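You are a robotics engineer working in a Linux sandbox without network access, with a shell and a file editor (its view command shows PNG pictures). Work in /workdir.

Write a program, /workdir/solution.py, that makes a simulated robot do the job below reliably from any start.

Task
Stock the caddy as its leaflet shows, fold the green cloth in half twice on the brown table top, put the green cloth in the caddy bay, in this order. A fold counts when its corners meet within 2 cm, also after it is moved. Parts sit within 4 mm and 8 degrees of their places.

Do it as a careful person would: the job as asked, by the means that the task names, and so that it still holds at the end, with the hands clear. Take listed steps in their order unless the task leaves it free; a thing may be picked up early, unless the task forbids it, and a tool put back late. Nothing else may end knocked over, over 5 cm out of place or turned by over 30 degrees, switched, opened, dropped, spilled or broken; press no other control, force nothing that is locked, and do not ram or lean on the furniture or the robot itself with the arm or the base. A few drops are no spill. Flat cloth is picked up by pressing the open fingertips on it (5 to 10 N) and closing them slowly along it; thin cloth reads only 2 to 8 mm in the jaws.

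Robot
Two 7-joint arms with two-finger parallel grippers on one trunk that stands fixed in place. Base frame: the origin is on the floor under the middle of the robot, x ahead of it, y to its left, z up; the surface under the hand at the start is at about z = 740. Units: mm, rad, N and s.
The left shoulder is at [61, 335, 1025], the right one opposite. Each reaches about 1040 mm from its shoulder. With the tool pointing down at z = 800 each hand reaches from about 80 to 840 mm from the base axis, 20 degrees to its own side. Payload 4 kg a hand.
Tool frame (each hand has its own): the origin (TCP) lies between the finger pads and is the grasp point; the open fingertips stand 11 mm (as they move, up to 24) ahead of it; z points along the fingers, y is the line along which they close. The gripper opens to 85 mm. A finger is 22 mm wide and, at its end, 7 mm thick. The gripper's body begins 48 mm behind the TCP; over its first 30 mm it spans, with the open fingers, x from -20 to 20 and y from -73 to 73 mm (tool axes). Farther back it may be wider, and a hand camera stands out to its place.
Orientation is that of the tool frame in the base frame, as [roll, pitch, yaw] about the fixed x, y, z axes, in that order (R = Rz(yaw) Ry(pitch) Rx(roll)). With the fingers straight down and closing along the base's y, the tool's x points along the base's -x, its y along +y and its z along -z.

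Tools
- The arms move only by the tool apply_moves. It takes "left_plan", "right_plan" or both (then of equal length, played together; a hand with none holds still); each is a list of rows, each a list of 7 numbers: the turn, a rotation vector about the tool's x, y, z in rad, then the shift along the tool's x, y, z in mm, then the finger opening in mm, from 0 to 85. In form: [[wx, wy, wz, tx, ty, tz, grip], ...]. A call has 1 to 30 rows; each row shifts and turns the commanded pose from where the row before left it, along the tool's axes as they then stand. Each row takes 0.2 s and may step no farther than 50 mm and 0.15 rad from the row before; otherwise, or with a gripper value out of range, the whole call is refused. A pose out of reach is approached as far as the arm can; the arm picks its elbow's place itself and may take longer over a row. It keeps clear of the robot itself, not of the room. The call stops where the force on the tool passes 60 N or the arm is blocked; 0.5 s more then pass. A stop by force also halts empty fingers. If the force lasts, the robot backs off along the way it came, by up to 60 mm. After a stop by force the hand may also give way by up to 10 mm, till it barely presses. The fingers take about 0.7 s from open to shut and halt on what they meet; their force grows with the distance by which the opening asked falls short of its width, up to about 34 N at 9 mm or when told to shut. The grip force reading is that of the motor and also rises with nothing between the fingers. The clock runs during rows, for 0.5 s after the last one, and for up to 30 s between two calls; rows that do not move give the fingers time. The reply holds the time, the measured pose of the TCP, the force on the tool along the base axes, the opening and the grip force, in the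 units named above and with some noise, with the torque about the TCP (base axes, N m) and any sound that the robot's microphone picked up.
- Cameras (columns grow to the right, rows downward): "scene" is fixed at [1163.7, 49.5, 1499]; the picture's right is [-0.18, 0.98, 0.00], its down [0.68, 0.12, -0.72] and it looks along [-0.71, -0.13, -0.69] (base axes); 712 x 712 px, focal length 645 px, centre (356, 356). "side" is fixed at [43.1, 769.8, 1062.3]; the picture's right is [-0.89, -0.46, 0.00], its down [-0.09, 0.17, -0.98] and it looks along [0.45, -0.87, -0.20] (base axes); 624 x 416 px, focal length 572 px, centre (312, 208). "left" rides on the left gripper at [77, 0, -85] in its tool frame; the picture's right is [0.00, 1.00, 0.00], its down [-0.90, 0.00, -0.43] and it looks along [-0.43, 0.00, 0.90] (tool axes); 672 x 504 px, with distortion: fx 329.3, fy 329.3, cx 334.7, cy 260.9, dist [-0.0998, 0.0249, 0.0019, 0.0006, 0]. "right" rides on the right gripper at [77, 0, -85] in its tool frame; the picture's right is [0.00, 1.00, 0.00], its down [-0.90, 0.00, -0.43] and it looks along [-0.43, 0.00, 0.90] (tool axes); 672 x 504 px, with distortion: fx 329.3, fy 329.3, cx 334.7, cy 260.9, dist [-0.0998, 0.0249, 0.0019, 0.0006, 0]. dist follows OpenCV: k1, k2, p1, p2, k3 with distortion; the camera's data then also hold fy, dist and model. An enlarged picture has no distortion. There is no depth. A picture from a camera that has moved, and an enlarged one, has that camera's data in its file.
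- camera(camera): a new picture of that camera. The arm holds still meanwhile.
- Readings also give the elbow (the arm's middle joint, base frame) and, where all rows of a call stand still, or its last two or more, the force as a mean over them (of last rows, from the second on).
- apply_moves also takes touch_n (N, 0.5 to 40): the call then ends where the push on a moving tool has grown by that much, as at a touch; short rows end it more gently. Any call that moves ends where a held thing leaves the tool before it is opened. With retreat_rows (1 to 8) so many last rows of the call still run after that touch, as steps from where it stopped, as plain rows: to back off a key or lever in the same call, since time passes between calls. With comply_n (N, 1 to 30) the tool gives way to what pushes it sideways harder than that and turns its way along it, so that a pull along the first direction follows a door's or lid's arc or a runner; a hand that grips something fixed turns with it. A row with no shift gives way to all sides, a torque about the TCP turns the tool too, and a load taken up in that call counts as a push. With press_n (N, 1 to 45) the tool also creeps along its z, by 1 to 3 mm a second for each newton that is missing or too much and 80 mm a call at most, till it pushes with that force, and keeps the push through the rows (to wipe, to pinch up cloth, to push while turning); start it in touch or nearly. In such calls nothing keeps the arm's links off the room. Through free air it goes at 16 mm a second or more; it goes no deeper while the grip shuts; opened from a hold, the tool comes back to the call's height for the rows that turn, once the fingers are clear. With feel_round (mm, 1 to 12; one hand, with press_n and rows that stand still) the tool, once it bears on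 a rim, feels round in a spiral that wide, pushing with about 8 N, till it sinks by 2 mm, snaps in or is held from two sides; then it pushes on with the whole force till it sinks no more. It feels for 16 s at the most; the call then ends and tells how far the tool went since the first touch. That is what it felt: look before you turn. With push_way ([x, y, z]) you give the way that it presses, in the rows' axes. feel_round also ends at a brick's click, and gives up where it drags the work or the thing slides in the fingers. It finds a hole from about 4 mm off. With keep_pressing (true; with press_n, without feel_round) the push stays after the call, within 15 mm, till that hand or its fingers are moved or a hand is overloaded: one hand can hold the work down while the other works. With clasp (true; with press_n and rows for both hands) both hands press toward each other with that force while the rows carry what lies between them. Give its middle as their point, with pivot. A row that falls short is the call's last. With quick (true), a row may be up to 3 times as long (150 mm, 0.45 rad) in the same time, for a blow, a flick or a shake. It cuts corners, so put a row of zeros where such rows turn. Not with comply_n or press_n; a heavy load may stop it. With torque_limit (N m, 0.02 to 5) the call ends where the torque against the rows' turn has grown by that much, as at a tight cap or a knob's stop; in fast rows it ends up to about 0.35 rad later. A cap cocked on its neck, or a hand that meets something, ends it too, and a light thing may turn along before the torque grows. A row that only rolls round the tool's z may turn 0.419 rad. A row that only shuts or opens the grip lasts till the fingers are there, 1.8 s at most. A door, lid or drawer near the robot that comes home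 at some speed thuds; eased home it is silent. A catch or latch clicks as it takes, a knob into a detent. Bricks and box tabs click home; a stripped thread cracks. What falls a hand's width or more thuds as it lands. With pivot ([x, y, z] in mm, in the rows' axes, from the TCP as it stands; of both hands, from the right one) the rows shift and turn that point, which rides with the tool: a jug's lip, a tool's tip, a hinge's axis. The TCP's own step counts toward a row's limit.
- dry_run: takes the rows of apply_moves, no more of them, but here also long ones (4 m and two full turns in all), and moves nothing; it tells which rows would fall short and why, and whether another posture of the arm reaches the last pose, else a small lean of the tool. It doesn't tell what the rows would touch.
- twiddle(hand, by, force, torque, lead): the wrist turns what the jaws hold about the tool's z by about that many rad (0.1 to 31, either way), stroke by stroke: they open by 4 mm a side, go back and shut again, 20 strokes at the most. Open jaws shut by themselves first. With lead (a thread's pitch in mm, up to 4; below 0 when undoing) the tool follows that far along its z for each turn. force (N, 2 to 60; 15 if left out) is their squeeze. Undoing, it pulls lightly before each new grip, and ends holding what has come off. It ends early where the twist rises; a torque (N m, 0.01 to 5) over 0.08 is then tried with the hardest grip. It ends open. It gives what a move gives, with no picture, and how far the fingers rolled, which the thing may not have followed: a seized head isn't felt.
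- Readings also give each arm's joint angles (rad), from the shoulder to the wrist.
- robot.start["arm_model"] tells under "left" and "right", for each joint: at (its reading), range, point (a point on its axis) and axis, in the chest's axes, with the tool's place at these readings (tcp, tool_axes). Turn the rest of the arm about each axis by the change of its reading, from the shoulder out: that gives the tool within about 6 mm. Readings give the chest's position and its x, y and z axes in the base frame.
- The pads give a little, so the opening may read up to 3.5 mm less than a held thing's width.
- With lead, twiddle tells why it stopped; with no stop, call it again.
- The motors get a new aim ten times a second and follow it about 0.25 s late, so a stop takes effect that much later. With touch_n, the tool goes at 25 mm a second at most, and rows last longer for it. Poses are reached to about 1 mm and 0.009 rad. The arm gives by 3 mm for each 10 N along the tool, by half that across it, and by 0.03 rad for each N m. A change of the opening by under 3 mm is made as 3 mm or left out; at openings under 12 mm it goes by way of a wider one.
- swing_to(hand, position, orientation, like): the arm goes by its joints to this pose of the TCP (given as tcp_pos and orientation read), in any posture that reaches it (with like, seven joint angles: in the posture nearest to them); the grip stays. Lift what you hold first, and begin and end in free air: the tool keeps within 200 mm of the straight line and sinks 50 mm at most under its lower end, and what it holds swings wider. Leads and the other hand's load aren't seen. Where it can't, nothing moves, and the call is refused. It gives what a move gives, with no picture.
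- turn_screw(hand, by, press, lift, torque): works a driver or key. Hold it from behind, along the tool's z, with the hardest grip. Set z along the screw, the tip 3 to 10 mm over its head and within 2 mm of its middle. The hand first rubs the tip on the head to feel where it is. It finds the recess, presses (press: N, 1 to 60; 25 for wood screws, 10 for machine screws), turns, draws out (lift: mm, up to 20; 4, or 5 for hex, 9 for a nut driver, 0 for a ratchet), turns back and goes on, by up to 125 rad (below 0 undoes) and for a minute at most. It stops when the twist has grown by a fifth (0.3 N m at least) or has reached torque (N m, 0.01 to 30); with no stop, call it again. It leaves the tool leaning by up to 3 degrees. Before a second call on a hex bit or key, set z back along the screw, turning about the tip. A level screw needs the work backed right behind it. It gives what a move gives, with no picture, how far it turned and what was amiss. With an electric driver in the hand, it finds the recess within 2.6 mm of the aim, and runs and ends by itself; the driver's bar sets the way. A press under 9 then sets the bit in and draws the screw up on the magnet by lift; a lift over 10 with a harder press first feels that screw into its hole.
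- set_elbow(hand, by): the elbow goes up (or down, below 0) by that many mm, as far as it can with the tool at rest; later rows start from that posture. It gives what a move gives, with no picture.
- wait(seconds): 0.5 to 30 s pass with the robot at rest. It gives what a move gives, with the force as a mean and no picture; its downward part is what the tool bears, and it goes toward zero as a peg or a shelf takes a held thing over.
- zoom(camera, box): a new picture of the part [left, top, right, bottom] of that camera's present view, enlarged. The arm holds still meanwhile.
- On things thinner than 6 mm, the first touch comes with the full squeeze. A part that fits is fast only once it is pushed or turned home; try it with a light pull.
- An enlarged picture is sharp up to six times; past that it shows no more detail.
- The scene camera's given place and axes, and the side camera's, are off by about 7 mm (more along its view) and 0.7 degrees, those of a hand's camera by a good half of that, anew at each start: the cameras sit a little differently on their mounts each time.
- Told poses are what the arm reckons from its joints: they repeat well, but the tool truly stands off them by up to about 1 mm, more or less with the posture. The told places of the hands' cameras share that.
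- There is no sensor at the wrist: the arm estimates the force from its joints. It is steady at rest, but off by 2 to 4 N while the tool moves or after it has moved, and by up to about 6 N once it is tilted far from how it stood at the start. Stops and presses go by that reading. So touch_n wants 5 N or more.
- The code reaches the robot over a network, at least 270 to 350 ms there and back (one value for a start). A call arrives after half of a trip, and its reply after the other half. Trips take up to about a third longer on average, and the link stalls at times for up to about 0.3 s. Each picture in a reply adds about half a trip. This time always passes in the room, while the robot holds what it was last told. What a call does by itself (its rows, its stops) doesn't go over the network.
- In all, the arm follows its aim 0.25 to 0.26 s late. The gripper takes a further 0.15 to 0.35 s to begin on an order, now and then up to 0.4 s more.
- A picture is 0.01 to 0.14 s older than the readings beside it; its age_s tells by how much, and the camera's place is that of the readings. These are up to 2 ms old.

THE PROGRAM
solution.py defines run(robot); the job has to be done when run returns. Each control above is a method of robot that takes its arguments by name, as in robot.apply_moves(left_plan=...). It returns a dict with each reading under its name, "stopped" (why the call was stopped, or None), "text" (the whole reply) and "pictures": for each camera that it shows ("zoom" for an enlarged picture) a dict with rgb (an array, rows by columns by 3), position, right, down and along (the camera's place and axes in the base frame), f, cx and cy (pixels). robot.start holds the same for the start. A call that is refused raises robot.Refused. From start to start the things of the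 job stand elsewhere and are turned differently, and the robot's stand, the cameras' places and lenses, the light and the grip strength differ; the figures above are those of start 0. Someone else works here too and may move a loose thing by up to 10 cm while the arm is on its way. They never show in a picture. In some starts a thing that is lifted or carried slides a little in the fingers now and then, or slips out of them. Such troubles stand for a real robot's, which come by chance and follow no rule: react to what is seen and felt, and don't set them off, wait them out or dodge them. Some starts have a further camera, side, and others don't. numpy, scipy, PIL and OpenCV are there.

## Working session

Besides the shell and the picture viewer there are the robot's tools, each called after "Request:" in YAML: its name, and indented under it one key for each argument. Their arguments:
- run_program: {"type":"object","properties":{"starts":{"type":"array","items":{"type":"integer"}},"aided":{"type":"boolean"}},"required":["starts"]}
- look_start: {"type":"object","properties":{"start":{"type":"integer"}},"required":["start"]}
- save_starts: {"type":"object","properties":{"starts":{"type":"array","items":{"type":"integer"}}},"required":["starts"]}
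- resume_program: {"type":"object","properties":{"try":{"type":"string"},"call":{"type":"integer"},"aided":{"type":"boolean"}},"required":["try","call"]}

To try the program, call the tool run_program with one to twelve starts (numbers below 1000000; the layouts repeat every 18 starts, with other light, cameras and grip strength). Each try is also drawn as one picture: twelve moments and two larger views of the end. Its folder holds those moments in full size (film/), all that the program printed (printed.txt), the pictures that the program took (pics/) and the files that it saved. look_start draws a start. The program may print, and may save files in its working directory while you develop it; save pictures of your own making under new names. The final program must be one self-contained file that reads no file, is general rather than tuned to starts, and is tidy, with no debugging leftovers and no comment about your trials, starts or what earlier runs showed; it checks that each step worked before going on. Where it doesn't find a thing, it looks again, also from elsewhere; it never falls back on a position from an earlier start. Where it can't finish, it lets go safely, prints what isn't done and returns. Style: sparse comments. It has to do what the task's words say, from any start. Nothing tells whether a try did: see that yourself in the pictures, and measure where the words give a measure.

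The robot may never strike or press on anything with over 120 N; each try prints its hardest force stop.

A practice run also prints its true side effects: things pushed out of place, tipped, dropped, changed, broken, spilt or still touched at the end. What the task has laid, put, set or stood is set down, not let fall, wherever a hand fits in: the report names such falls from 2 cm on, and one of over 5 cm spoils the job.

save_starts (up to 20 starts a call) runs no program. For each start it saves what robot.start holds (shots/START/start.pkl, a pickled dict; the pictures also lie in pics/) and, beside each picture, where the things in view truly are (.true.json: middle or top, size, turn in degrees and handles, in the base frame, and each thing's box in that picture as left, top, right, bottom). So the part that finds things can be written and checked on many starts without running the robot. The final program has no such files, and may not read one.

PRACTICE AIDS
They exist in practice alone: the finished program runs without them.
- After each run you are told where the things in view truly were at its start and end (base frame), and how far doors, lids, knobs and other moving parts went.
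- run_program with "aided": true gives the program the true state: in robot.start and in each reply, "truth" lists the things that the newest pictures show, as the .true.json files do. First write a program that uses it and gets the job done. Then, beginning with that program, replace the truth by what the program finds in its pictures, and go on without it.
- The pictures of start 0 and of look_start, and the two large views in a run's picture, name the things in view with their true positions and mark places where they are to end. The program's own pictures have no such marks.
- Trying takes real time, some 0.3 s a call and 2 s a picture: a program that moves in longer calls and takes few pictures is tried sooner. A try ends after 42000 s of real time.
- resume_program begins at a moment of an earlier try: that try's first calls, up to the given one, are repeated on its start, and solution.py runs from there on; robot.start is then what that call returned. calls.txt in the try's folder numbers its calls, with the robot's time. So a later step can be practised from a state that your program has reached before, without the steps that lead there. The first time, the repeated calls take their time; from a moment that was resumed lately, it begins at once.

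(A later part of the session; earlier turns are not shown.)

```bash
cd /workdir; cat src/a_head.py src/b_view.py src/c_caddy.py src/h_main.py
```

```text
"""Stocks the caddy, folds the green cloth twice and lays it in the caddy's bay."""
from contextlib import suppress
from functools import partial
from itertools import product

import cv2
import numpy as np
from scipy.ndimage import maximum_filter1d
from scipy.optimize import least_squares
from scipy.spatial.transform import Rotation

X, Y, Z = np.eye(3)
TABLE = 740.0
HANDS = ('left', 'right')


class Failed(Exception):
    """The job cannot go on."""


class Mishap(Failed):
    """A step went wrong, and may be tried again."""


def at(p, z):
    return np.array([p[0], p[1], z], float)


def unit(v):
    return v / np.linalg.norm(v)


def dist(p, q):
    return float(np.hypot(p[0] - q[0], p[1] - q[1]))


def heading(angle):
    return np.array([np.cos(angle), np.sin(angle), 0.0])


def angle_of(v):
    return float(np.arctan2(v[1], v[0]))


def wrap(angle, period=2 * np.pi):
    return (angle + period / 2) % period - period / 2


def rotation(vector):
    return cv2.Rodrigues(np.array(vector, float))[0]


def ring(n):
    a = np.arange(n) * 2 * np.pi / n
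    return np.c_[np.cos(a), np.sin(a), 0 * a]


def tip_reach(grip):
    """How far the fingertips stand ahead of the TCP at this opening."""
    return float(np.interp(grip, [0, 15, 30, 40, 50, 55, 71, 85], [24, 23.9, 23.3, 22.1, 20.6, 19.8, 15.8, 11]))


# ---------------------------------------------------------------- pictures

# Colours, told by log(red / green), log(blue / green) and the log of the brightness against the picture's median.
TONES = {
    'red': lambda a, b, light: (a + b > 0.24) & (a > 0.4),
    'yellow': lambda a, b, light: (2 * a + b < -0.18) & (a > -0.08) & (b < -0.22),
    'grey': lambda a, b, light: (b - a > -0.3) & (b - a < 0.2) & (b > -0.2) & (a > -0.13) & (light < 0.05),
    'blue': lambda a, b, light: (b - a > 0.27) & (b > 0.08),
    'green': lambda a, b, light: (a < -0.04) & (a + b < -0.17),
}
CONTRASTS = {'red': (1, -1.75, 0.75), 'yellow': (-0.6, 1.5, -1), 'grey': (-1, 0, 1), 'blue': (-1, 0, 1)}
MOUNT_SPREAD = np.array([3, 3, 7, 0.005, 0.005, 0.005])


class View:
    """A picture with its camera. `mount` is the camera's shift and turn from its told place."""

    def __init__(self, picture, mount=None, grip=None):
        self.rgb = picture['rgb'].astype(np.float32)
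        self.told = np.array(picture['position'], float)
        self.axes = np.array([picture['right'], picture['down'], picture['along']], float).T
        self.focal = np.array([picture['f'], picture.get('fy', picture['f'])], float)
        self.centre = np.array([picture['cx'], picture['cy']], float)
        self.lens = np.array(picture.get('dist', np.zeros(5)), float)
        self.mount = np.zeros(6) if mount is None else mount
        self.clear = np.pad(np.ones(np.subtract(self.rgb.shape[:2], 4), bool), 2)
        if grip is not None:
            self.clear &= ~self.fingers(grip)
        r, g, b = np.log(cv2.GaussianBlur(self.rgb, (0, 0), 0.8) + 4).transpose(2, 0, 1)
        self.hues, self.shades, self.tones = (r - g, b - g, g - np.median(g)), 40 * np.log(self.rgb + 10), {}

    def pose(self, mount=None):
        mount = self.mount if mount is None else mount
        return self.told + self.axes @ mount[:3], self.axes @ rotation(mount[3:])

    @property
    def eye(self):
        return self.pose()[0]

    def local(self, points):
        eye, axes = self.pose()
        return (np.asarray(points, float) - eye) @ axes

    def project(self, points):
        d = self.local(points)
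        depth = np.maximum(d[..., 2], 1.0)
        x, y = d[..., 0] / depth, d[..., 1] / depth
        k1, k2, p1, p2, k3 = self.lens
        r = np.minimum(x * x + y * y, 3.0)
        x, y = x * k + 2 * p1 * x * y + p2 * (r + 2 * x * x), y * k + p1 * (r + 2 * y * y) + 2 * p2 * x * y
        return np.stack([x, y], -1) * self.focal + self.centre

    def ray(self, pixel):
        """The point one unit ahead of the camera, in its frame, that this pixel shows."""
        matrix = np.array([[self.focal[0], 0, self.centre[0]], [0, self.focal[1], self.centre[1]], [0, 0, 1]])
        return np.append(cv2.undistortPoints(np.array([[pixel]], float), matrix, self.lens), 1.0)

    def sample(self, points, image=None):
        """The picture's values at a two-dimensional array of points."""
        uv = np.clip(self.project(points) - 0.5, -9, 9999).astype(np.float32)
        return cv2.remap(self.rgb if image is None else image, uv, None, cv2.INTER_LINEAR,
                         borderMode=cv2.BORDER_REPLICATE)

    def fingers(self, grip):
        """Mask of the pixels in which a hand camera sees the fingers, with some margin."""
        v, u = np.indices(self.rgb.shape[:2])
        right, down = (u - self.centre[0]) / self.focal[0], (v - self.centre[1]) / self.focal[1]
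        right, down = (1 - self.lens[0] * (right ** 2 + down ** 2)) * np.array([right, down])
        inward, mask = np.maximum(0.902 * down + 0.431, 1e-6), False
        for gap in (64, 77, 90):
            y, z = abs(right) * gap / inward, (0.902 - 0.431 * down) * gap / inward - 85
            outer = grip / 2 + np.interp(z, [-45, -38, -10, 10], [70, 44, 30, 19])
            mask = mask | (z < tip_reach(grip) + 3) & (y > grip / 2 - 4) & (y < outer)
        return mask

    def shows(self, points):
        """Which points lie in the picture and not behind the hand's own fingers."""
        uv = np.clip(np.nan_to_num(self.project(points)), 0, np.subtract(self.clear.shape[::-1], 1)).astype(int)
        return self.clear[uv[..., 1], uv[..., 0]]

    def hull(self, points):
        return cv2.convexHull(self.project(points).astype(np.float32))

    def hidden(self, points, covers):
        """Which points fall within the picture of one of these convex bodies, each given by points."""
        hulls = [self.hull(cover) for cover in covers if self.local(cover)[:, 2].min() > 40]
        return np.array([any(cv2.pointPolygonTest(hull, tuple(pixel), False) > 0 for hull in hulls)
                         for pixel in self.project(points)])

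    def lift(self, local, z, mount=None):
        """Where the rays through points in the camera's frame meet the height z."""
        eye, axes = self.pose(mount)
        rays = local @ axes.T
        return eye + rays * ((z - eye[2]) / rays[..., 2])[..., None]

    def tone(self, name):
        """Mask of the pixels that have the named colour."""
        if name not in self.tones:
            self.tones[name] = TONES[name](*self.hues).astype(np.float32)
        return self.tones[name]

    def contrast(self, name):
        """A grey picture in which the named colour is bright against what surrounds it."""
        return self.rgb @ np.array(CONTRASTS[name], np.float32)

    def edges(self, points, normals, image, reach, least):
        """Finds along each normal where a grey `image` falls, or a colour one changes, most steeply.

        Gives the hits and which of them are sound."""
        def fall(a, b):
            return a - b if image.ndim == 2 else np.linalg.norm(a - b, axis=-1)

        steps = np.linspace(-reach, reach, 41)
        line = points[:, None] + steps[:, None] * normals[:, None]
        values = cv2.GaussianBlur(self.sample(line, image), (9, 1), 1.6)
        slope = fall(values[:, :-2], values[:, 2:])
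        best = np.clip(np.argmax(slope, 1), 1, 37)
        rows = np.arange(len(points))
        before, peak, after = (slope[rows, best + k] for k in (-1, 0, 1))
        nudge = np.clip((after - before) / (2 * np.maximum(2 * peak - before - after, 1e-6)), -1, 1)
        hits = points + ((best + nudge - 19) * reach / 20)[:, None] * normals
        drop = fall(values[rows, np.maximum(best - 7, 0)], values[rows, np.minimum(best + 9, 40)])
        return hits, (drop > least) & (best > 1) & (best < 37) & self.shows(hits)


def grid(low, high, pitch, z):
    """Points of a level grid, indexed [x, y]."""
    x, y = np.meshgrid(np.arange(low[0], high[0], pitch), np.arange(low[1], high[1], pitch), indexing='ij')
    return np.stack([x, y, np.full(x.shape, float(z))], -1)


# ---------------------------------------------------------------- the caddy

class Caddy:
    """The caddy's place. Its own x runs from the block with the holes toward the bay."""
    HALF = (162.5, 100.0)
    BAY = (-86.8, 157.0, 94.4)
    FLOOR, BLOCK, RIM, PEG_TOP = 746.0, 762.0, 770.0, 807.0
    HOLES = ((-127.6, 60.1, 24.4), (-127.6, -62.0, 15.5))
    PEG = (-127.3, -6.0)

    def __init__(self, x, y, turn):
        self.pose = np.array([x, y, turn], float)
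        self.centre = np.array([x, y, 0.0])
        self.axes = rotation([0, 0, turn])

    def point(self, x, y, z):
        return self.centre + self.axes @ [x, y, z]

    def own(self, points):
        return (np.asarray(points) - self.centre) @ self.axes

    @property
    def bay(self):
        return self.point((self.BAY[0] + self.BAY[1]) / 2, 0, self.FLOOR)

    def outside(self, points):
        return (abs(self.own(points)[..., :2]) - self.HALF).max(-1)

    def raised(self, points):
        """Which points lie over the walls or the block."""
        outside = self.outside(points)
        return (outside < 4) & ((outside > -11) | (self.own(points)[..., 0] < self.BAY[0]))

    def floor(self, point, radius):
        """The height of what bears a round thing at this place."""
        if self.outside(point) > 0:
            return TABLE
        own = self.own(point)
        sunk = own[0] > self.BAY[0] or any(dist(own, hole) < hole[2] - radius + 5 for hole in self.HOLES)
        return self.FLOOR if sunk else self.BLOCK

    def outline(self, view):
        """Points on the border of the blue paint as the camera sees it, with their outward normals."""
        (length, width), (near, far, inner) = self.HALF, self.BAY
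        sides = [((-length, -85), (-length, 85), (-1, 0), self.BLOCK), ((length, -85), (length, 85), (1, 0), self.RIM),
                 ((near, -70), (near, 70), (1, 0), self.RIM), ((far, -70), (far, 70), (-1, 0), self.RIM)]
        for s in (1, -1):
            sides += [((-75, s * width), (150, s * width), (0, s), self.RIM),
                      ((-155, s * width), (-105, s * width), (0, s), self.BLOCK),
                      ((-65, s * inner), (135, s * inner), (0, -s), self.RIM)]
        rows = [[*p, *n, top, self.FLOOR] for a, b, n, top in sides for p in np.linspace(a, b, 12)]
        rows += [[x + r * n[0], y + r * n[1], -n[0], -n[1], self.BLOCK, self.BLOCK]
                 for x, y, r in self.HOLES for n in ring(32)]
        rows = np.array(rows)
        points, normals = rows[:, :2] @ self.axes.T[:2] + self.centre, rows[:, 2:4] @ self.axes.T[:2]
        facing = ((view.told - points) * normals).sum(1) > 0
        points[:, 2] = np.where(facing, rows[:, 5], rows[:, 4])
        return points + normals * view.local(points)[:, 2:] * 0.2 / view.focal[0], normals


def spot_caddy(views):
    """Matches the caddy's plan against the blue in the pictures."""
    cells = grid((200, -750), (1050, 600), 4, 764)
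    blue = sum(v.sample(cells, v.tone('blue')) * v.shows(cells) for v in views).astype(np.float32)
    patch = grid((-216, -216), (217, 217), 4, 0)
    best = (0, None)
    for turn in np.arange(0, 2 * np.pi, 0.06):
        trial = Caddy(0, 0, turn)
        paint = trial.raised(patch)
        kernel = paint - 0.6 * (~paint & (trial.outside(patch) < 22))
        score = cv2.filter2D(blue, -1, (kernel / paint.sum()).astype(np.float32), borderType=cv2.BORDER_CONSTANT)
        k = np.unravel_index(np.argmax(score), score.shape)
        if score[k] > best[0]:
            best = (score[k], Caddy(*cells[k][:2], turn))
    return best[1] if best[0] > 0.3 else None


def fit_caddy(caddy, views, reaches, mount=None, covers=()):
    """Snaps the caddy to the pictures' edges, and with it the camera's `mount` if given. None if it won't fit."""
    free = 3 if mount is None else 9
    images = [v.contrast('blue') for v in views]
    for reach in reaches:
        found, expected = [], 0
        for view, image in zip(views, images):
            points, normals = caddy.outline(view)
            shown = view.shows(points) & ~view.hidden(points, covers)
            hits, sound = view.edges(points, normals, image, reach, 18)
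            sound &= shown
            expected += ((normals[shown] @ caddy.axes)[:, :2] ** 2).sum(0)
            found.append((view, view.local(hits[sound]), caddy.own(points[sound]), normals[sound] @ caddy.axes))
        if sum(len(f[1]) for f in found) < 20:
            return None

        def misses(x):
            trial, shift = Caddy(*x[:3]), None if mount is None else x[3:]
            return np.concatenate([((trial.own(v.lift(rays, p[:, 2], shift)) - p) * n).sum(1)
                                   for v, rays, p, n in found] + [x[3:] / MOUNT_SPREAD[:free - 3]] * 4)

        start = caddy.pose if mount is None else np.r_[caddy.pose, mount]
        fit = least_squares(misses, start, loss='cauchy', f_scale=reach / 6,
                            x_scale=np.r_[3, 3, 0.02, MOUNT_SPREAD][:free])
        caddy = Caddy(*fit.x[:3])
        if mount is not None:
            mount[:] = fit.x[3:]
    normals = np.concatenate([f[3] for f in found])
    agreeing = (normals[abs(fit.fun[:len(normals)]) < 1.2, :2] ** 2).sum(0)
    return caddy if np.all(agreeing > np.maximum(0.55 * expected, 4)) else None




def run(robot):
    rig = Rig(robot)
    stocking = Stocking(rig)
    folding = Folding(rig, stocking)
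    steps = {'find the caddy': stocking.survey,
             **{f'seat the {part.name}': partial(stocking.stock, part) for part in stocking.parts},
             'fold the cloth once': folding.first_fold, 'fold it again': folding.second_fold,
             'lay it in the bay': folding.stow}
    for number, step in enumerate(steps.values()):
        note('STEP', list(steps)[number], 't', rig.reading['time_s'], 'wall', round(time.time() - T0))  #dev
        try:
            step()
        except Exception as failure:
            import traceback; note('ERR', repr(failure), traceback.format_exc()); rig.fixed_views()  #dev
            print(f'Stopped, because {failure}. Not done: {", ".join(list(steps)[number:])}.')
            break
    try:
        rig.withdraw()
    except Failed as failure:
        print(f'The hands could not be parked, because {failure}.')
```

```bash
cd /workdir; cat src/d_parts.py src/d_sheet.py src/e_arm.py
```

```text
# ---------------------------------------------------------------- the parts

class Part:
    """A round part. Its mark is the cylinder (colour, radius, from and to what height) by which it is seen.

    Its barrel (radius, from and to what height) is the plain cylinder under the mark, if there is one."""

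    def __init__(self, name, radius, height, mark, barrel, hold, seat):
        self.name, self.radius, self.height, self.barrel = name, radius, height, barrel
        self.tone, self.mark = mark[0], mark[1:]
        self.mark_middle, self.hold, self.seat = (mark[2] + mark[3]) / 2, hold, seat
        # A mark that is about as long as it is wide tells nothing of the direction.
        self.shows_axis = abs(mark[3] - mark[2] - 2 * mark[1]) > 20
        self.reversible = seat[2] == Caddy.BLOCK
        self.entry = Caddy.PEG_TOP if self.reversible else Caddy.BLOCK
        self.foot, self.axis, self.in_camera, self.seated = None, Z, None, False

    def rims(self, foot, axis, mark=None):
        radius, low, high = mark or self.mark
        a = unit(np.cross(axis, X if abs(axis[0]) < 0.7 else Y))
        rim = radius * ring(48) @ np.array([a, np.cross(axis, a), axis])
        return np.r_[foot + low * axis + rim, foot + high * axis + rim]

    def body(self, foot, axis, margin=0):
        return self.rims(foot, axis, (self.radius + margin, -margin, self.height + margin))

    @property
    def standing(self):
        return self.axis[2] > 0.96


def leaflet_parts():
    """The parts in the order of the leaflet's steps, each with its seat in the caddy."""
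    wide, narrow = ((x, y, Caddy.FLOOR) for x, y, _ in Caddy.HOLES)
    return [Part('filler tub', 24.5, 42, ('red', 24.4, 34.2, 41.7), (23.6, 0.7, 34), 25, wide),
            Part('roller sleeve', 17, 76, ('yellow', 16.7, 1.7, 76.1), None, 44, (*Caddy.PEG, Caddy.BLOCK)),
            Part('stain bottle', 14.5, 66, ('grey', 10.4, 51.3, 66), (14.4, 0.5, 44), 24, narrow)]


def outline_hits(view, part, foot, axis, reach, caddy):
    """Seeks the mark's outline in the picture; given the caddy, all of the part's outline that is not sunk in it.

    Gives how many places were tried, and a row for each hit: eye, tangent plane's normal, rim's radius and height."""
    sight = unit(foot + part.mark_middle * axis - view.eye)
    side = unit(np.cross(axis, sight))
    ways = ring(60) @ np.array([side, np.cross(sight, side), sight])
    shapes = [part.mark, part.barrel] if caddy and part.barrel else [part.mark]
    tried, rows = 0, []
    for shape in shapes:
        radius, low, high = shape
        normals, heights = ways, np.where(ways @ axis > 0, high, low)
        if shape is part.barrel:
            normals, heights = ways[ways @ axis < 0][::2], heights[ways @ axis < 0][::2]
        if caddy:
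            along = np.arange(low + 3, high, 2.5 / max(np.linalg.norm(np.cross(axis, sight)), 0.1))
            normals, heights = np.r_[normals, np.repeat([side, -side], len(along), 0)], np.r_[heights, along, along]
        outward = normals - np.outer(normals @ axis, axis)
        points = foot + np.outer(heights, axis) + radius * outward / np.linalg.norm(outward, axis=1)[:, None]
        # The glossy cap has no steady colour of its own: close by, any edge will do.
        any_edge = shape is part.barrel or part.tone == 'grey' and reach <= 3
        hits, sound = view.edges(points, normals, view.shades if any_edge else view.contrast(part.tone), reach, 7)
        shown = view.shows(points)
        if caddy:
            shown &= ~caddy.raised(points) | (points[:, 2] > Caddy.BLOCK)
        if len(shapes) > 1 and (shape is part.mark) == (axis @ sight > 0):
            shown &= ~view.hidden(points, [part.rims(foot, axis, shapes[shape is part.mark])])
        normals = np.cross(hits - view.eye, np.cross(normals, sight))
        normals /= np.linalg.norm(normals, axis=1)[:, None]
        tried += shown.sum()
        rows.append(np.c_[np.tile(view.eye, (len(hits), 1)), normals, radius + 0 * heights, heights][sound & shown])
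    return tried, np.concatenate(rows)


def fit_part(views, part, placing, spread, reaches, caddy=None):
    """Fits the outline; placing(x) gives (foot, axis). Gives them and the share of the outline that agrees."""
    def misses(x):
        foot, axis = placing(x)
        slant = normals @ axis
        return ((foot - eyes) * normals).sum(1) + heights * slant + radii * np.sqrt(np.maximum(1 - slant ** 2, 0))

    x = np.zeros(len(spread))
    for reach in reaches:
        tried, rows = zip(*(outline_hits(view, part, *placing(x), reach, caddy) for view in views))
        rows = np.concatenate(rows)
        if len(rows) < 12:
            return (*placing(x), 0.0)
        eyes, normals, radii, heights = rows[:, :3], rows[:, 3:6], rows[:, 6], rows[:, 7]
        x = least_squares(lambda x: np.r_[misses(x), x / spread], x, loss='cauchy', f_scale=reach / 5, x_scale=spread).x
    close = abs(misses(x)) < 0.5 + np.linalg.norm(placing(x)[0] - eyes, axis=1) / 600
    return (*placing(x), close.sum() / max(sum(tried), 24 * len(views)))


def guess_part(view, part, caddy, leaning):
    """Poses (foot, axis) that would explain a blob of the mark's colour: leaning, or else standing or lying."""
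    if leaning:
        axes = np.concatenate([np.sin(a) * ring(16) + np.cos(a) * Z for a in (0.35, 0.7, 1.0, 1.3)])
        stances = [(None, z, axes) for z in range(755, 840, 7)]
    else:
        stances = [(level, level + rise, axes) for level in (TABLE, Caddy.FLOOR, Caddy.BLOCK)
                   for rise, axes in ((part.mark_middle, [Z]), (part.radius, ring(36)))]
    masks = [cv2.morphologyEx(view.tone(part.tone).astype(np.uint8), cv2.MORPH_OPEN, np.ones((k, k))) for k in (3, 7)]
    for contour in (c for mask in masks for c in cv2.findContours(mask, cv2.RETR_EXTERNAL, cv2.CHAIN_APPROX_SIMPLE)[0]):
        blob = cv2.convexHull(contour).astype(np.float32) + 0.5
        m = cv2.moments(blob)
        if m['m00'] < 40 or cv2.contourArea(contour) < 0.5 * m['m00']:
            continue
        ray = view.ray([m['m10'] / m['m00'], m['m01'] / m['m00']])
        for level, z, axes in stances:
            mark = view.lift(ray, z)
            borne = caddy.outside(mark) < 45 if leaning else caddy.floor(mark, part.radius) == level
            if not (borne and 250 < mark[0] < 1050 and abs(mark[1]) < 750 and view.shows(mark)):
                continue
            for axis in axes:
                foot = mark - part.mark_middle * axis
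                if leaning and not -4 < foot[2] - part.radius * np.hypot(*axis[:2]) - TABLE < 30:
                    continue
                shape = view.hull(part.rims(foot, axis))
                common = cv2.intersectConvexConvex(shape, blob)[0]
                if common > (0.35 if leaning else 0.5) * (cv2.contourArea(shape) + m['m00'] - common):
                    yield foot, axis


def evidence(view, part, foot, axis):
    """How much more of the mark's colour the picture has inside its silhouette than just round it."""
    shape = view.hull(part.rims(foot, axis))[:, 0] - 0.5
    low = np.maximum(shape.min(0).astype(int) - 12, 0)
    high = np.maximum(shape.max(0).astype(int) + 13, 0)
    window = np.s_[low[1]:high[1], low[0]:high[0]]
    clear, colour = view.clear[window], view.tone(part.tone)[window]
    if not clear.any():
        return 0.0
    inside = cv2.fillConvexPoly(np.zeros(clear.shape, np.uint8), ((shape - low) * 16).astype(np.int32), 1, shift=4)
    around = clear & (cv2.dilate(inside, np.ones((17, 17))) > cv2.dilate(inside, np.ones((3, 3))))
    inside = clear & (inside > 0)
    if not around.any() or inside.sum() <= 0.4 * cv2.contourArea(shape):
        return 0.0
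    return float(colour[inside].mean() - 1.5 * colour[around].mean())


def flanks(view, part, foot, axis):
    """How far the picture has an edge along both sides of the body, from 0 to 1."""
    side = unit(np.cross(axis, foot - view.eye))
    line = foot + np.linspace(0.08, 0.7, 12)[:, None] * part.height * axis
    share = 1.0
    for way in (side, -side):
        points = line[:, None] + (part.radius + np.linspace(-2.4, 2.4, 5))[:, None] * way
        shades = view.sample(points, view.shades)
        step = np.linalg.norm(shades[:, 2:] - shades[:, :-2], axis=-1).max(1)
        share *= np.mean(np.clip((step - 3) / 8, 0, 1) * view.shows(points[:, 2]))
    return float(share)


def spot_part(views, part, caddy):
    """The pose (foot, axis) on which the pictures from different places agree best, or None."""
    def colour(pose):
        scores = sorted(evidence(view, part, *pose) for view in views)
        return (scores[-1] + 2 * scores[-2]) / 3

    def merit(pose):
        return colour(pose) + np.mean([flanks(view, part, *pose) for view in views])

    def moved(pose, turn, shift=0):
        axis = rotation(turn) @ pose[1]
        return pose[0] + part.mark_middle * (pose[1] - axis) + shift, axis

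    def guesses(leaning):
        return [pose for view in views for pose in guess_part(view, part, caddy, leaning)]

    def propped(pose):
        return caddy.raised(part.body(*pose, 2)).any()

    def fitted(start, free):
        freedom = np.ones(6) if free else np.array([1, 1, 0, 0, 0, 1])
        *pose, agree = fit_part(views, part, lambda x: moved(start, (freedom * x)[3:], (freedom * x)[:3]),
                                np.repeat([15, 0.5], 3), (6, 6, 4, 2.5, 1.5), caddy)
        seen_twice = sum(view.shows(pose[0] + part.mark_middle * pose[1]) for view in views) > 1
        return seen_twice * (agree + colour(pose) / 2), pose

    def alike(a, b, angle, gap):
        return a[1] @ b[1] > np.cos(angle) and np.linalg.norm(a[0] - b[0] + part.mark_middle * (a[1] - b[1])) < gap

    stood = [(part.foot, Z)] if part.foot is not None and part.standing and part.foot[2] < TABLE + 1 else []
    best = max(guesses(False) + stood, key=lambda pose: colour(pose) + 0.06 * pose[1][2], default=None)
    if best and not best[1][2]:
        best = max((moved(best, a * Z) for a in np.radians(range(0, 360, 5))), key=merit)
    if best: note('    flat', part.name[:6], best[1], round(colour(best), 2), round(merit(best), 2))  #dev
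    if best and colour(best) < 0.45 and merit(best) < 1.0:
        best = None
    if not best or propped(best) or (colour(best) < 0.62 if best[1][2] else merit(best) < 1.2):
        starts = [best] if best else []
        for pose in sorted((pose for pose in guesses(True) if colour(pose) > 0.15), key=merit, reverse=True):
            if len(starts) < 9 and not any(alike(pose, start, 0.35, 15) for start in starts):
                starts.append(pose)
        score, best = fitted(best, False) if best else (0, None)
        rival, leaning = max((fitted(start, True) for start in starts), key=lambda fit: fit[0], default=(0, None))
        note('    lean', part.name[:6], round(score, 2), round(rival, 2), leaning and leaning[1])  #dev
        if rival > max(score + 0.04, 0.8):
            if not best or (propped(leaning) or rival > score + 0.25) and not alike(best, leaning, 0.2, 7):
                best = leaning
    return moved(best, np.pi * Z) if best and part.reversible and best[1][1] > 0 and best[1][2] < 0.1 else best
# ---------------------------------------------------------------- the cloth

CLOTH = np.array([305.0, 365.0])


def disc(radius):
    return cv2.getStructuringElement(cv2.MORPH_ELLIPSE, (2 * radius + 1,) * 2)


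def largest(mask):
    """The mask's largest patch, without holes."""
    contours = cv2.findContours(mask.astype(np.uint8), cv2.RETR_EXTERNAL, cv2.CHAIN_APPROX_NONE)[0]
    patch = np.zeros(mask.shape, np.uint8)
    return cv2.drawContours(patch, [max(contours, key=cv2.contourArea)], -1, 1, -1) if contours else patch


def spot_cloth(views):
    """The middle of the green that the pictures show on the table, or None."""
    cells = grid((280, -600), (1000, 750), 4, TABLE)
    green = sum(v.sample(cells, v.tone('green')) * v.shows(cells) for v in views) > 0.5
    patch = cells[largest(cv2.morphologyEx(green.astype(np.uint8), cv2.MORPH_CLOSE, disc(2))) > 0]
    return patch.mean(0) if len(patch) > 300 else None


class Sheet:
    """The cloth's outline in one picture, laid on the height z: a point for each square millimetre."""

    def __init__(self, view, around, z=TABLE + 1.5, span=380):
        cells = grid(around - span, around + span, 1, z)
        shown = view.shows(cells)
        green = (view.sample(cells, view.tone('green')) > 0.5) & shown
        green = largest(cv2.morphologyEx(cv2.morphologyEx(green.astype(np.uint8), cv2.MORPH_CLOSE, disc(5)),
                                         cv2.MORPH_OPEN, disc(2)))
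        if green.sum() < 3000:
            raise Mishap('the cloth is not in view')
        # A pale stripe may run along the edge; it is less red than the table.
        red, near = view.sample(cells, view.hues[0]), cv2.dilate(green, disc(6)) > 0
        table = np.percentile(red[(cv2.dilate(green, disc(14)) > 0) & ~near & shown], 70)
        pale = (red < table - 0.17) & (view.sample(cells, view.hues[1]) < 0.05) & near & shown
        self.view, self.cells, self.mask = view, cells, largest(pale | (green > 0))
        self.points = cells[self.mask > 0]
        self.centre, self.area = self.points.mean(0), len(self.points)

    def edge(self, origin, way):
        """Where the line from the origin along `way` leaves the cloth."""
        offsets = self.points - origin
        along = (offsets @ way)[abs(offsets @ np.cross(Z, way)) < 8]
        if len(along) < 200:
            raise Mishap('the cloth lies oddly')
        return origin + way * (np.sort(along)[-48:].mean() + 1.5)

    def unmoved(self, view, near, radius):
        """Whether a later picture shows the outline still in its place round that point."""
        close = (np.linalg.norm((self.cells - near)[..., :2], axis=-1) < radius) & view.shows(self.cells)
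        green = view.sample(self.cells, view.tone('green'))
        inner, outer = (change(self.mask, disc(8)) != change(self.mask, disc(20)) for change in (cv2.erode, cv2.dilate))
        note('  unmoved', (inner & close).sum(), green[inner & close].mean(), green[outer & close].mean())  #dev
        return green[inner & close].sum() > 0.8 * (inner & close).sum() > 400 and green[outer & close].mean() < 0.1

    def turn(self):
        """The direction of the sides that run most nearly away from the robot."""
        return wrap(np.radians(cv2.minAreaRect(self.points[:, :2].astype(np.float32))[2]), np.pi / 2)

    def corners(self, turn):
        """Near right, far right, far left and near left; NaN for one that is hidden."""
        found = []
        for way in (heading(turn + np.pi / 4 * k) for k in (-3, -1, 1, 3)):
            corner = self.points[np.argpartition(self.points @ way, -100)[-100:]].mean(0) + 6 * way
            found.append(corner if self.view.shows(corner + 9 * ring(8)).all() else np.full(3, np.nan))
        return np.array(found)


def sound_corners(corners):
    """The flat cloth's corners, with one that is hidden or rucked up rebuilt from the rest. None if they don't fit."""
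    sides = np.roll(corners, -1, 0) - corners
    misfit = np.nan_to_num(abs(np.linalg.norm(sides, axis=1) - np.tile(CLOTH, 2)), nan=99)
    if np.all(misfit < 9):
        return corners
    loose = [k for k in range(4) if misfit[k - 3] < 9 and misfit[k - 2] < 9]
    if not loose:
        return None
    k, corners = min(loose, key=lambda k: abs(sides[k - 3] @ sides[k - 2])), corners.copy()
    corners[k] = corners[k - 1] + corners[k - 3] - corners[k - 2]
    return corners


def calibrate_on_cloth(sheets, mount):
    """Sets the camera's `mount` so that its pictures of the flat cloth agree. Gives the corners, or None."""
    turn = sheets[0].turn()
    rays = [s.view.local(s.corners(turn)) for s in sheets]

    def lifted(x):
        seen = np.array([s.view.lift(r, TABLE + 1.5, x) for s, r in zip(sheets, rays)])
        return seen, np.nansum(seen, 0) / np.where(np.isfinite(seen).any(0), np.isfinite(seen).sum(0), np.nan)

    def misses(x):
        seen, corners = lifted(x)
        sides = np.linalg.norm(corners - np.roll(corners, -1, 0), axis=1) - np.tile(CLOTH, 2)
        return np.nan_to_num(np.r_[(seen - corners)[..., :2].ravel(), sides, x / MOUNT_SPREAD * 0.7])

    x = least_squares(misses, mount, loss='soft_l1', x_scale=MOUNT_SPREAD).x
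    fit = least_squares(misses, x, loss='cauchy', x_scale=MOUNT_SPREAD)
    seen, corners = lifted(fit.x)
    if (np.linalg.norm(seen - corners, axis=-1) < 3).sum() < 8:
        return None
    mount[:] = fit.x
    return sound_corners(corners)


def front_edge(views, cloth):
    """The table's edge between the cloth and the robot, a line that all views show: a point on it, and its normal."""
    best = (0, None, None)
    for turn in np.arange(-0.12, 0.121, 0.006):
        cells = at(cloth, 0) + grid((-380, -200), (-100, 200), 1, TABLE)[:, ::5] @ rotation(turn * Z).T
        scores = []
        for view in views:
            shades, shown = view.sample(cells, view.shades), view.shows(cells)
            brown = (view.sample(cells, view.hues[0]) > 0.08)[4:] & shown[4:] & shown[:-4]
            change = np.minimum(np.linalg.norm(shades[4:] - shades[:-4], axis=-1), 20)
            scores.append((change * brown).mean(1))
        score = np.prod(scores, 0)
        k = np.argmax(score)
        if score[k] > best[0]:
            near = slice(max(k - 4, 0), k + 5)
            best = (score[k], np.average(cells[2:-2, 40][near], 0, score[near]), heading(turn))
    note('  edge', round(best[0] ** (1 / 3), 1), best[1], best[2] * 57)  #dev
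    return best[1:] if best[0] > 5 ** len(views) else None

# ---------------------------------------------------------------- the arms

DOWN = np.diag([-1.0, 1.0, -1.0])
LEVEL = np.zeros(3)
CRUISE = 895.0


def attitude(yaw, lean=LEVEL):
    """Tool axes: fingers down, turned by yaw, then tipped so that the hand's body leans along `lean` (rad)."""
    return rotation(np.cross(Z, lean)) @ rotation(yaw * Z) @ DOWN


def yaw_and_lean(axes):
    flat = at(-axes[:, 2], 0)
    lean = flat / max(np.linalg.norm(flat), 1e-9) * np.arctan2(np.linalg.norm(flat), -axes[2, 2])
    return angle_of((rotation(-np.cross(Z, lean)) @ axes @ DOWN)[:, 0]), lean


class Arm:
    """One arm. A pose is [x, y, z, yaw, lean (3), grip]; waypoints are dicts that change some of it."""
    WRIST, NEAREST, REACH = 310.0, 270.0, 716.0

    def __init__(self, rig, name):
        self.rig, self.name = rig, name
        self.model = rig.robot.start['arm_model'][name]
        self.chest = np.array(rig.reading['chest position'], float)
        self.shoulder = self.joints(self.model['at'])[2][1] + self.chest
        self.home = np.array([380, np.sign(self.shoulder[1]) * 480, 1020])
        self.mount, self.grip = np.zeros(6), 85.0

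    def read(self, key):
        return np.array(self.rig.reading[f'{self.name}_{key}'], float)

    @property
    def position(self):
        return self.read('tcp_pos')

    @property
    def axes(self):
        return Rotation.from_euler('xyz', self.read('orientation')).as_matrix()

    @property
    def width(self):
        return float(self.read('grip_width'))

    def to_wrist(self, position, lean=LEVEL):
        return position - self.WRIST * attitude(0, lean)[:, 2] - self.shoulder

    def roll(self, position, yaw, lean=LEVEL):
        """The yaw counted from the arm's own plane. The last joint cannot pass 0."""
        return (yaw - angle_of(self.to_wrist(position, lean))) % (2 * np.pi)

    def reaches(self, position, yaw, lean=LEVEL):
        return (self.NEAREST < np.linalg.norm(self.to_wrist(position, lean)) < self.REACH
                and 0.5 < self.roll(position, yaw, lean) < 2 * np.pi - 0.5)

    def pulled_in(self, position, lean=LEVEL):
        """The nearest place at this height that is well within reach."""
        wrist = self.to_wrist(position, lean)
        room = np.sqrt((self.REACH - 10) ** 2 - wrist[2] ** 2)
        return position - unit(at(wrist, 0)) * max(0, np.hypot(*wrist[:2]) - room)

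    def pose(self):
        yaw, lean = yaw_and_lean(self.axes)
        return self.changed(np.r_[self.position, yaw, lean, self.grip], dict(yaw=yaw))

    def changed(self, pose, waypoint):
        """A `yaw` is reached the way round that the last joint allows, `axes` the shortest way."""
        yaw, lean, grip = waypoint.get('yaw', pose[3]), waypoint.get('lean', pose[4:7]), waypoint.get('grip', pose[7])
        if 'axes' in waypoint:
            yaw, lean = yaw_and_lean(waypoint['axes'])
        position = np.array(waypoint.get('to', pose[:3]), float) + waypoint.get('by', 0)
        if 'tip' in waypoint:
            position = waypoint['tip'] - attitude(yaw, lean)[:, 2] * tip_reach(grip)
        position[2] = waypoint.get('z', position[2])
        if 'yaw' in waypoint:
            return np.r_[position, angle_of(self.to_wrist(position, lean)) + self.roll(position, yaw, lean), lean, grip]
        return np.r_[position, pose[3] + wrap(yaw - pose[3]), lean, grip]

    def go(self, *waypoints, **options):
        return self.rig.go({self: waypoints}, **options)

    def joints(self, angles):
        """Tool place and axes, and the joints' points and axes, from the chest."""
        turn, shift, points, axes = np.eye(3), np.zeros(3), [], []
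        for point, axis, change in zip(self.model['point'], self.model['axis'], np.subtract(angles, self.model['at'])):
            point, axis = np.array(point), unit(np.array(axis))
            points.append(turn @ point + shift)
            axes.append(turn @ axis)
            step = rotation(axis * change)
            shift, turn = turn @ (point - step @ point) + shift, turn @ step
        return (turn @ self.model['tcp'] + shift, turn @ np.array(self.model['tool_axes']).T,
                np.array(points), np.array(axes))

    def swing(self, position):
        """Goes there with the elbow straight up, the posture that `roll` and `reaches` reckon with."""
        goal = attitude(np.pi + np.sign(self.read('joint angles')[6]) * np.pi / 2)
        angles = np.array([np.sign(self.model['axis'][0][2]) * angle_of(self.to_wrist(position)), 0.7, 0, 1.4, 0, 1, 0])
        for _ in range(80):
            tcp, tool, points, axes = self.joints(angles)
            miss = np.r_[(position - self.chest - tcp) / 300, Rotation.from_matrix(goal @ tool.T).as_rotvec()]
            jacobian = np.r_[np.cross(axes, tcp - points).T / 300, axes.T] * [1, 1, 0, 1, 1, 1, 1]
            step = jacobian.T @ np.linalg.solve(jacobian @ jacobian.T + 1e-3 * np.eye(6), miss)
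            angles += step / max(1, abs(step).max() / 0.4)
        self.rig.call('swing_to', hand=self.name, position=position.tolist(), like=wrap(angles).tolist(),
                      orientation=Rotation.from_matrix(goal).as_euler('xyz').tolist())

    def look(self, masked=True):
        picture = self.rig.robot.camera(camera=self.name)['pictures'][self.name]
        keep(self, picture)  #dev
        return View(picture, self.mount, self.width if masked else None)

    def vantage(self, target, yaw, height):
        """Where the TCP goes for the camera to see the target from that high, clear of the fingers."""
        return self.pulled_in(at(target, TABLE + height - 85) + heading(yaw) * (77 - 0.2 * height))

    def fly(self, position, yaw, lean=LEVEL, **more):
        """Goes there over everything that stands on the table."""
        here, height = self.pose(), max(position[2], CRUISE)
        self.go(dict(to=self.pulled_in(at(here, max(here[2], CRUISE)), here[4:7])),
                dict(to=self.pulled_in(at(position, height), lean), yaw=yaw, lean=lean, **more), dict(to=position))

    def look_at(self, target, yaw, height):
        position = self.vantage(target, yaw, height)
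        roll = self.roll(position, yaw)
        self.fly(position, yaw + np.clip(roll, 0.55, 2 * np.pi - 0.55) - roll)
        return self.look()

    def park(self):
        self.fly(self.home, np.pi, grip=85)

    def withdraw(self):
        """Lowers what the hand still holds until it is borne, lets go, backs off and parks."""
        if self.width > self.grip + 1.2 and self.position[2] > 800:
            self.go(dict(z=TABLE + 30), touch_n=8, step=10)
        if self.position[2] < CRUISE:
            lean = self.pose()[4:7]
            self.rig.play({self: [[0] * 6 + [min(self.width + 25, 85)]] * 4})
            with suppress(Mishap):
                self.go(dict(by=-40 * self.axes[:, 2], lean=0.8 * lean), dict(by=60 * Z, lean=0.6 * lean), step=20)
        if np.linalg.norm(self.position - self.home) > 20:
            self.park()


class Rig:
    def __init__(self, robot):
        self.robot, self.reading = robot, robot.start
        self.left, self.right = Arm(self, 'left'), Arm(self, 'right')

    def start_views(self):
        mounts = {arm.name: arm.mount for arm in (self.left, self.right)}
        return [View(picture, mounts.get(name), 85 if name in mounts else None)
                for name, picture in self.robot.start['pictures'].items()]

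    def fixed_views(self):
        """New pictures of the cameras that stand in the room."""
        return [View(self.robot.camera(camera=name)['pictures'][name])
                for name in self.robot.start['pictures'] if name not in HANDS]

    def withdraw(self):
        self.left.withdraw()
        self.right.withdraw()

    def call(self, control, **arguments):
        try:
            self.reading = getattr(self.robot, control)(**arguments)
        except self.robot.Refused as refusal:
            raise Failed(f'{control} was refused: {refusal}') from None
        if self.reading['stopped']: note('STOP', self.reading['stopped'])  #dev
        return self.reading['stopped']

    def play(self, plans, **options):
        for arm, rows in plans.items():
            arm.grip = rows[-1][6]
        return self.call('apply_moves', **{f'{arm.name}_plan': np.array(rows, float).tolist()
                                           for arm, rows in plans.items()}, **options)

    def go(self, paths, step=45, turn=0.14, rest=0, **options):
        """Moves the arms together through their waypoints. With touch_n, tells whether a touch ended it."""
        poses = {arm: [arm.pose()] for arm in paths}
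        for waypoints in zip(*paths.values()):
            legs = {arm: (poses[arm][-1], arm.changed(poses[arm][-1], w)) for arm, w in zip(paths, waypoints)}
            count = int(max(max(np.linalg.norm((b - a)[:3]) / step, np.linalg.norm((b - a)[3:7]) / turn)
                            for a, b in legs.values())) + 1
            for arm, (a, b) in legs.items():
                poses[arm] += [np.r_[p[:7], b[7]] for p in np.linspace(a, b, count + 1)[1:]]
        rows = {}
        for arm, path in poses.items():
            path += path[-1:] * rest
            frames = [attitude(p[3], p[4:7]) for p in path]
            rows[arm] = [[*Rotation.from_matrix(f.T @ g).as_rotvec(), *f.T @ (q - p)[:3], q[7]]
                         for p, q, f, g in zip(path, path[1:], frames, frames[1:])]
        for first in range(0, len(path) - 1, 30):
            stopped = self.play({arm: rows[arm][first:first + 30] for arm in rows}, **options)
            if stopped and 'touch_n' in options:
                return True
            if stopped:
                raise Mishap(f'a move was stopped: {stopped}')
            for arm, path in poses.items():
                goal = path[min(first + 30, len(path) - 1)]
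                turned = Rotation.from_matrix(arm.axes.T @ attitude(goal[3], goal[4:7])).magnitude()
                if np.linalg.norm(arm.position - goal[:3]) > 15 or turned > 0.1:
                    note('SHORT', goal, self.reading['text'])  #dev
                    raise Mishap(f'the {arm.name} hand fell short of a pose')
        return False
```

```bash
cd /workdir; cat dev/x21.py dev/shim.py; cat dev/t95.py dev/t96.py dev/chk.py dev/t73.py; head -3 dev/r050.txt
```

```text
import glob
s=''.join(open(f).read() for f in sorted(glob.glob('src/[a-y]_*.py')))+open('dev/shim.py').read()
def rep(a,b):
    global s
    assert s.count(a)==1,a; s=s.replace(a,b)
rep("        right.go(dict(grip=16, by=2 * Z), rest=2)\n","        gaps(rig, 'leftoff')\n        right.go(dict(grip=16, by=2 * Z), rest=2)\n        gaps(rig, 'opened')\n")
rep("    steps = {'find the caddy': stocking.survey,\n","    steps = {'find the caddy': stocking.survey, 'drag': partial(drag, stocking),\n")
s+='''
DRAG = {2: (65, 0), 3: (80, 35), 15: (48, 0), 14: (55, 0), 4: (-70, 0), 6: (-45, 0)}
def drag(st):
    lay = min(CAD, key=lambda k: dist(CAD[k], st.caddy.centre))
    if lay not in DRAG: return
    arm, c = st.arm, st.caddy
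    far = c.point(160, 0, 0)[0] > c.centre[0]
    p = c.point(120, -97.2, 759) if far and lay == 14 else c.point(159.8, 0, 759)
    yaw = wrap(c.pose[2], np.pi) + (np.pi if far and lay == 14 else np.pi / 2)
    if lay == 14: p = c.point(0, -97.2, 759)
    arm.fly(at(p, 860), yaw, grip=30)
    arm.go(dict(tip=p), step=20)
    arm.go(dict(grip=0), rest=3)
    arm.go(dict(by=at(DRAG[lay], 0)), step=8, rest=2)
    arm.go(dict(grip=30), rest=2)
    arm.go(dict(by=110 * Z))
    arm.look(); note('DRAGGED', lay, TRUTH(st.rig).get('blue caddy'))
'''
compile(s,'s','exec'); open('solution.py','w').write(s)
# ---- dev shim
import builtins, time, pickle
np.set_printoptions(precision=1, suppress=True, linewidth=200)
LOG = open('log.txt', 'w'); T0 = time.time(); KEPT = []; _TR = {}
def note(*a): builtins.print(*a, file=LOG, flush=True)
def TRUTH(rig):
    for t in rig.reading.get('truth') or []: _TR[t['name']] = t
    return _TR
def keep(arm, picture):
    KEPT.append(dict(hand=arm.name, pic={k: v for k, v in picture.items() if k != 'rgb'}, mount=arm.mount.copy(), width=arm.width,
                     pos=arm.position, axes=arm.axes, time=arm.rig.reading['time_s'], truth={k: v for k, v in TRUTH(arm.rig).items() if 'mailer' not in k}))
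    pickle.dump(KEPT, open('kept.pkl', 'wb'))
def told(rig, part, foot, tag):
    t = TRUTH(rig).get(part.name)
    if t: note('  ', tag, part.name[:6], 'pic', len(KEPT) - 1, 'err', None if foot is None else foot + part.axis * part.height / 2 - t['centre'], 'tilt', t.get('tilt'), 't', rig.reading['time_s'])
LAY={0: [440, 133, 1047], 1: [513, 178, 1006], 2: [452, 84, 1089], 3: [518, 167, 1016], 4: [451, 91, 1085], 5: [507, 197, 997], 6: [376, 18, 991], 7: [498, 218, 982], 8: [450, 91, 1073], 9: [456, 56, 983], 10: [453, 77, 1071], 11: [376, -6, 1084], 12: [534, 100, 1018], 13: [375, 29, 1032], 14: [512, 181, 1012], 15: [432, 159, 1090], 16: [453, 82, 1039], 17: [376, 10, 1022]}
def layout(robot):
    p=np.array(robot.start['left_tcp_pos']); return min(LAY,key=lambda k:np.linalg.norm(p-LAY[k]))
def true_corners(rig): return np.array(TRUTH(rig)['green cloth']['own_corners'])
def gaps(rig, tag):
    if 'green cloth' not in TRUTH(rig): return note(tag, 't', rig.reading['time_s'])
    C = true_corners(rig); t = TRUTH(rig)['green cloth']
    note(tag, C.astype(int).tolist(), np.array([np.linalg.norm(C[i]-C[j]) for i, j in [(0,1),(3,2),(0,3),(1,2),(0,2),(1,3)]]).round().astype(int), t['top_z'], t['lies_open'], 't', rig.reading['time_s'], 'wall', round(time.time()-T0))
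def peek(rig, P, half=170, cam='scene'):
    pic = rig.robot.start['pictures'].get(cam)
    if pic is None: return
    v = View(pic); u = v.project(P); k = half * v.focal[0] / v.local(P)[2]; H, W = pic['rgb'].shape[:2]
    box = [int(max(0, u[0]-k)), int(max(0, u[1]-k)), int(min(W, u[0]+k)), int(min(H, u[1]+k))]
    if box[2] - box[0] > 20 and box[3] - box[1] > 20: rig.robot.zoom(camera=cam, box=box)
CAD = {0:(570,-308),1:(617,-214),2:(559,-338),3:(586,-272),4:(513,-364),5:(610,-221),6:(521,-358),7:(538,-224),8:(556,-333),9:(604,-321),10:(553,-318),11:(550,-361),12:(587,-319),13:(600,-366),14:(668,-265),15:(571,-253),16:(568,-298),17:(545,-367)}
def layout(rig): return min(CAD, key=lambda k: dist(CAD[k], TRUTH(rig)['blue caddy']['centre']))
def AIDED(rig): return 'green cloth' in TRUTH(rig)
def nadir(arm, p, yaw, tag):
    if not np.isfinite(p).all(): return
    arm.fly(arm.pulled_in(at(p, TABLE + 135) + 77 * heading(yaw)), yaw); arm.look(); note(tag, len(KEPT) - 1, p.round(1).tolist())
def flap(rig, tag):
    if AIDED(rig):
        arm = rig.right; note('FLAP', tag, ((true_corners(rig) - arm.position) @ arm.axes - 24 * Z).round().astype(int).tolist())
import sys,glob,re,ast,numpy as np
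np.set_printoptions(precision=1,suppress=True,linewidth=220)
R=[]
for r in sorted(sum((glob.glob(f'runs/{a}_*') for a in sys.argv[1:]),[])):
    L=open(r+'/log.txt').read().splitlines()
    P=[l for l in L if l.startswith('PLAN')]
    if not P or not any(l.startswith('bay') for l in L): continue
    v=ast.literal_eval('['+P[-1][5:].replace('] [','], [')+']'); across=np.array(v[0]); inward=np.array([across[1],-across[0]])
    G=ast.literal_eval('['+[l for l in L if l.startswith('GOAL')][-1][5:].replace('] [','], [')+']')
    tr=lambda t,k=0:np.array(ast.literal_eval(re.match(r'(\w+) (\[\[.*\]\]) \[',[l for l in L if l.startswith(t+' ')][k])[2]),float)
    f=lambda p:np.array([p[:2]@inward,p[:2]@across])
    d=lambda T:T[:2].mean(0)-T[2:].mean(0)
    B=tr('bay'); b=d(B)
    row=[*f(tr('clamped')[:2].mean(0)[:2]-v[1]),*f(tr('arc3')[2:].mean(0)[:2]-G[3]),*f(tr('fold2')[2:].mean(0)-tr('arc3')[2:].mean(0)),*f(d(tr('down'))),*f(d(tr('leftoff'))),*f(d(tr('opened'))),*f(d(tr('fold2'))),-b[1],b[0],
      max(np.linalg.norm(p-q) for p in tr('fold2') for q in tr('fold2')),max(np.linalg.norm(p-q) for p in B for q in B)]
    R.append(row); print(r[5:8],r[-3:],'%2d'%(int(r[-3:])%18),' '.join('%5.1f'%x for x in row))
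print('            corner err | near err  | base moved| down      | leftoff   | opened    | fold2     | bay       | gap table, bay')
R=np.array(R); print('          ',' '.join('%5.1f'%x for x in R.mean(0))); print('          ',' '.join('%5.1f'%x for x in R.std(0)))
import sys,glob,re,ast,numpy as np
np.set_printoptions(precision=1,suppress=True,linewidth=220)
S=[]
for r in sorted(sum((glob.glob(f'runs/{a}_*') for a in sys.argv[1:]),[])):
    L=open(r+'/log.txt').read().splitlines()
    P=[l for l in L if l.startswith('PLAN')]
    if not P or not any(l.startswith('bay') for l in L): continue
    v=ast.literal_eval('['+P[-1][5:].replace('] [','], [')+']'); a=np.array([*v[0],0]); i=np.array([a[1],-a[0],0])
    tr=lambda t,k=0:np.array(ast.literal_eval(re.match(r'(\w+) (\[\[.*\]\]) \[',[l for l in L if l.startswith(t+' ')][k])[2]),float)
    S.append((tr('fold2'),i,a,tr('bay')))
def gap(T,d):
    T=T.copy(); T[:2]+=d; return max(np.linalg.norm(p-q) for p in T for q in T)
for di in (0,2,3,4,5,6,8):
    row=[]
    for da in (-2,0,1,2,4):
        t=np.array([gap(T,di*i+da*a) for T,i,a,B in S]); b=np.array([gap(B,np.array([da,-di,0])) for T,i,a,B in S])
        row.append('t %4.1f/%4.1f b %4.1f/%4.1f'%(t.mean(),t.max(),b.mean(),b.max()))
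    print(di,' | '.join(row))
import numpy as np,sys,itertools
for line in open(sys.argv[1]):
    v=list(map(float,line.split())); n=int(v[0]); cx,cy,turn=v[1:4]; P=np.array(v[4:13]).reshape(3,3); C=np.array(v[13:25]).reshape(4,3)
    a=np.radians(turn+90); R=np.array([[np.cos(a),-np.sin(a)],[np.sin(a),np.cos(a)]])
    own=(P[:,:2]-[cx,cy])@R; off=np.linalg.norm(own-[[-127.6,60.1],[-127.3,-6],[-127.6,-62]],axis=1)
    print(n,'seat',off.round(1),'z',P[:,2]-[767,800,779],'corners',round(max(np.linalg.norm(p-q) for p,q in itertools.combinations(C,2)),1))
import sys; sys.path.insert(0,'dev')
from data import *
g=src(); g['note']=lambda *a:None; globals().update(g)
ims=[];lab=[]
for r in sorted(glob.glob(f'runs/{sys.argv[1]}_*')):
    f=sorted(glob.glob(r+'/pics/*right.png'))[-1]
    v=View(load(f),None,85)
    cells=grid((300,-600),(900,0),3,752); gr=largest((v.sample(cells,v.tone('green'))*v.shows(cells))>0.5); M=cells[gr>0].mean(0)
    a,b=np.meshgrid(np.arange(120,-120,-0.55),np.arange(120,-120,-0.55),indexing='ij')
    im=v.sample(at(M,752)-a[...,None]*Y+b[...,None]*X).astype(np.uint8).copy()
    cv2.line(im,(5,425),(41,425),(255,255,0),2)
    ims.append(im); lab.append(r[-3:])
save('dev/a.png',mont(ims,4,1,lab))
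449 545 -367 -89 417 -309 767 418 -375 800 418 -431 779 671 -285 747 669 -294 753 665 -294 747 659 -295 749
450 570 -308 -90 443 -249 767 442 -315 800 442 -371 779 701 -236 750 692 -243 752 695 -236 747 692 -238 749
451 618 -214 -86 486 -162 767 491 -229 800 496 -285 779 742 -131 749 736 -139 752 741 -127 747 739 -127 749
```

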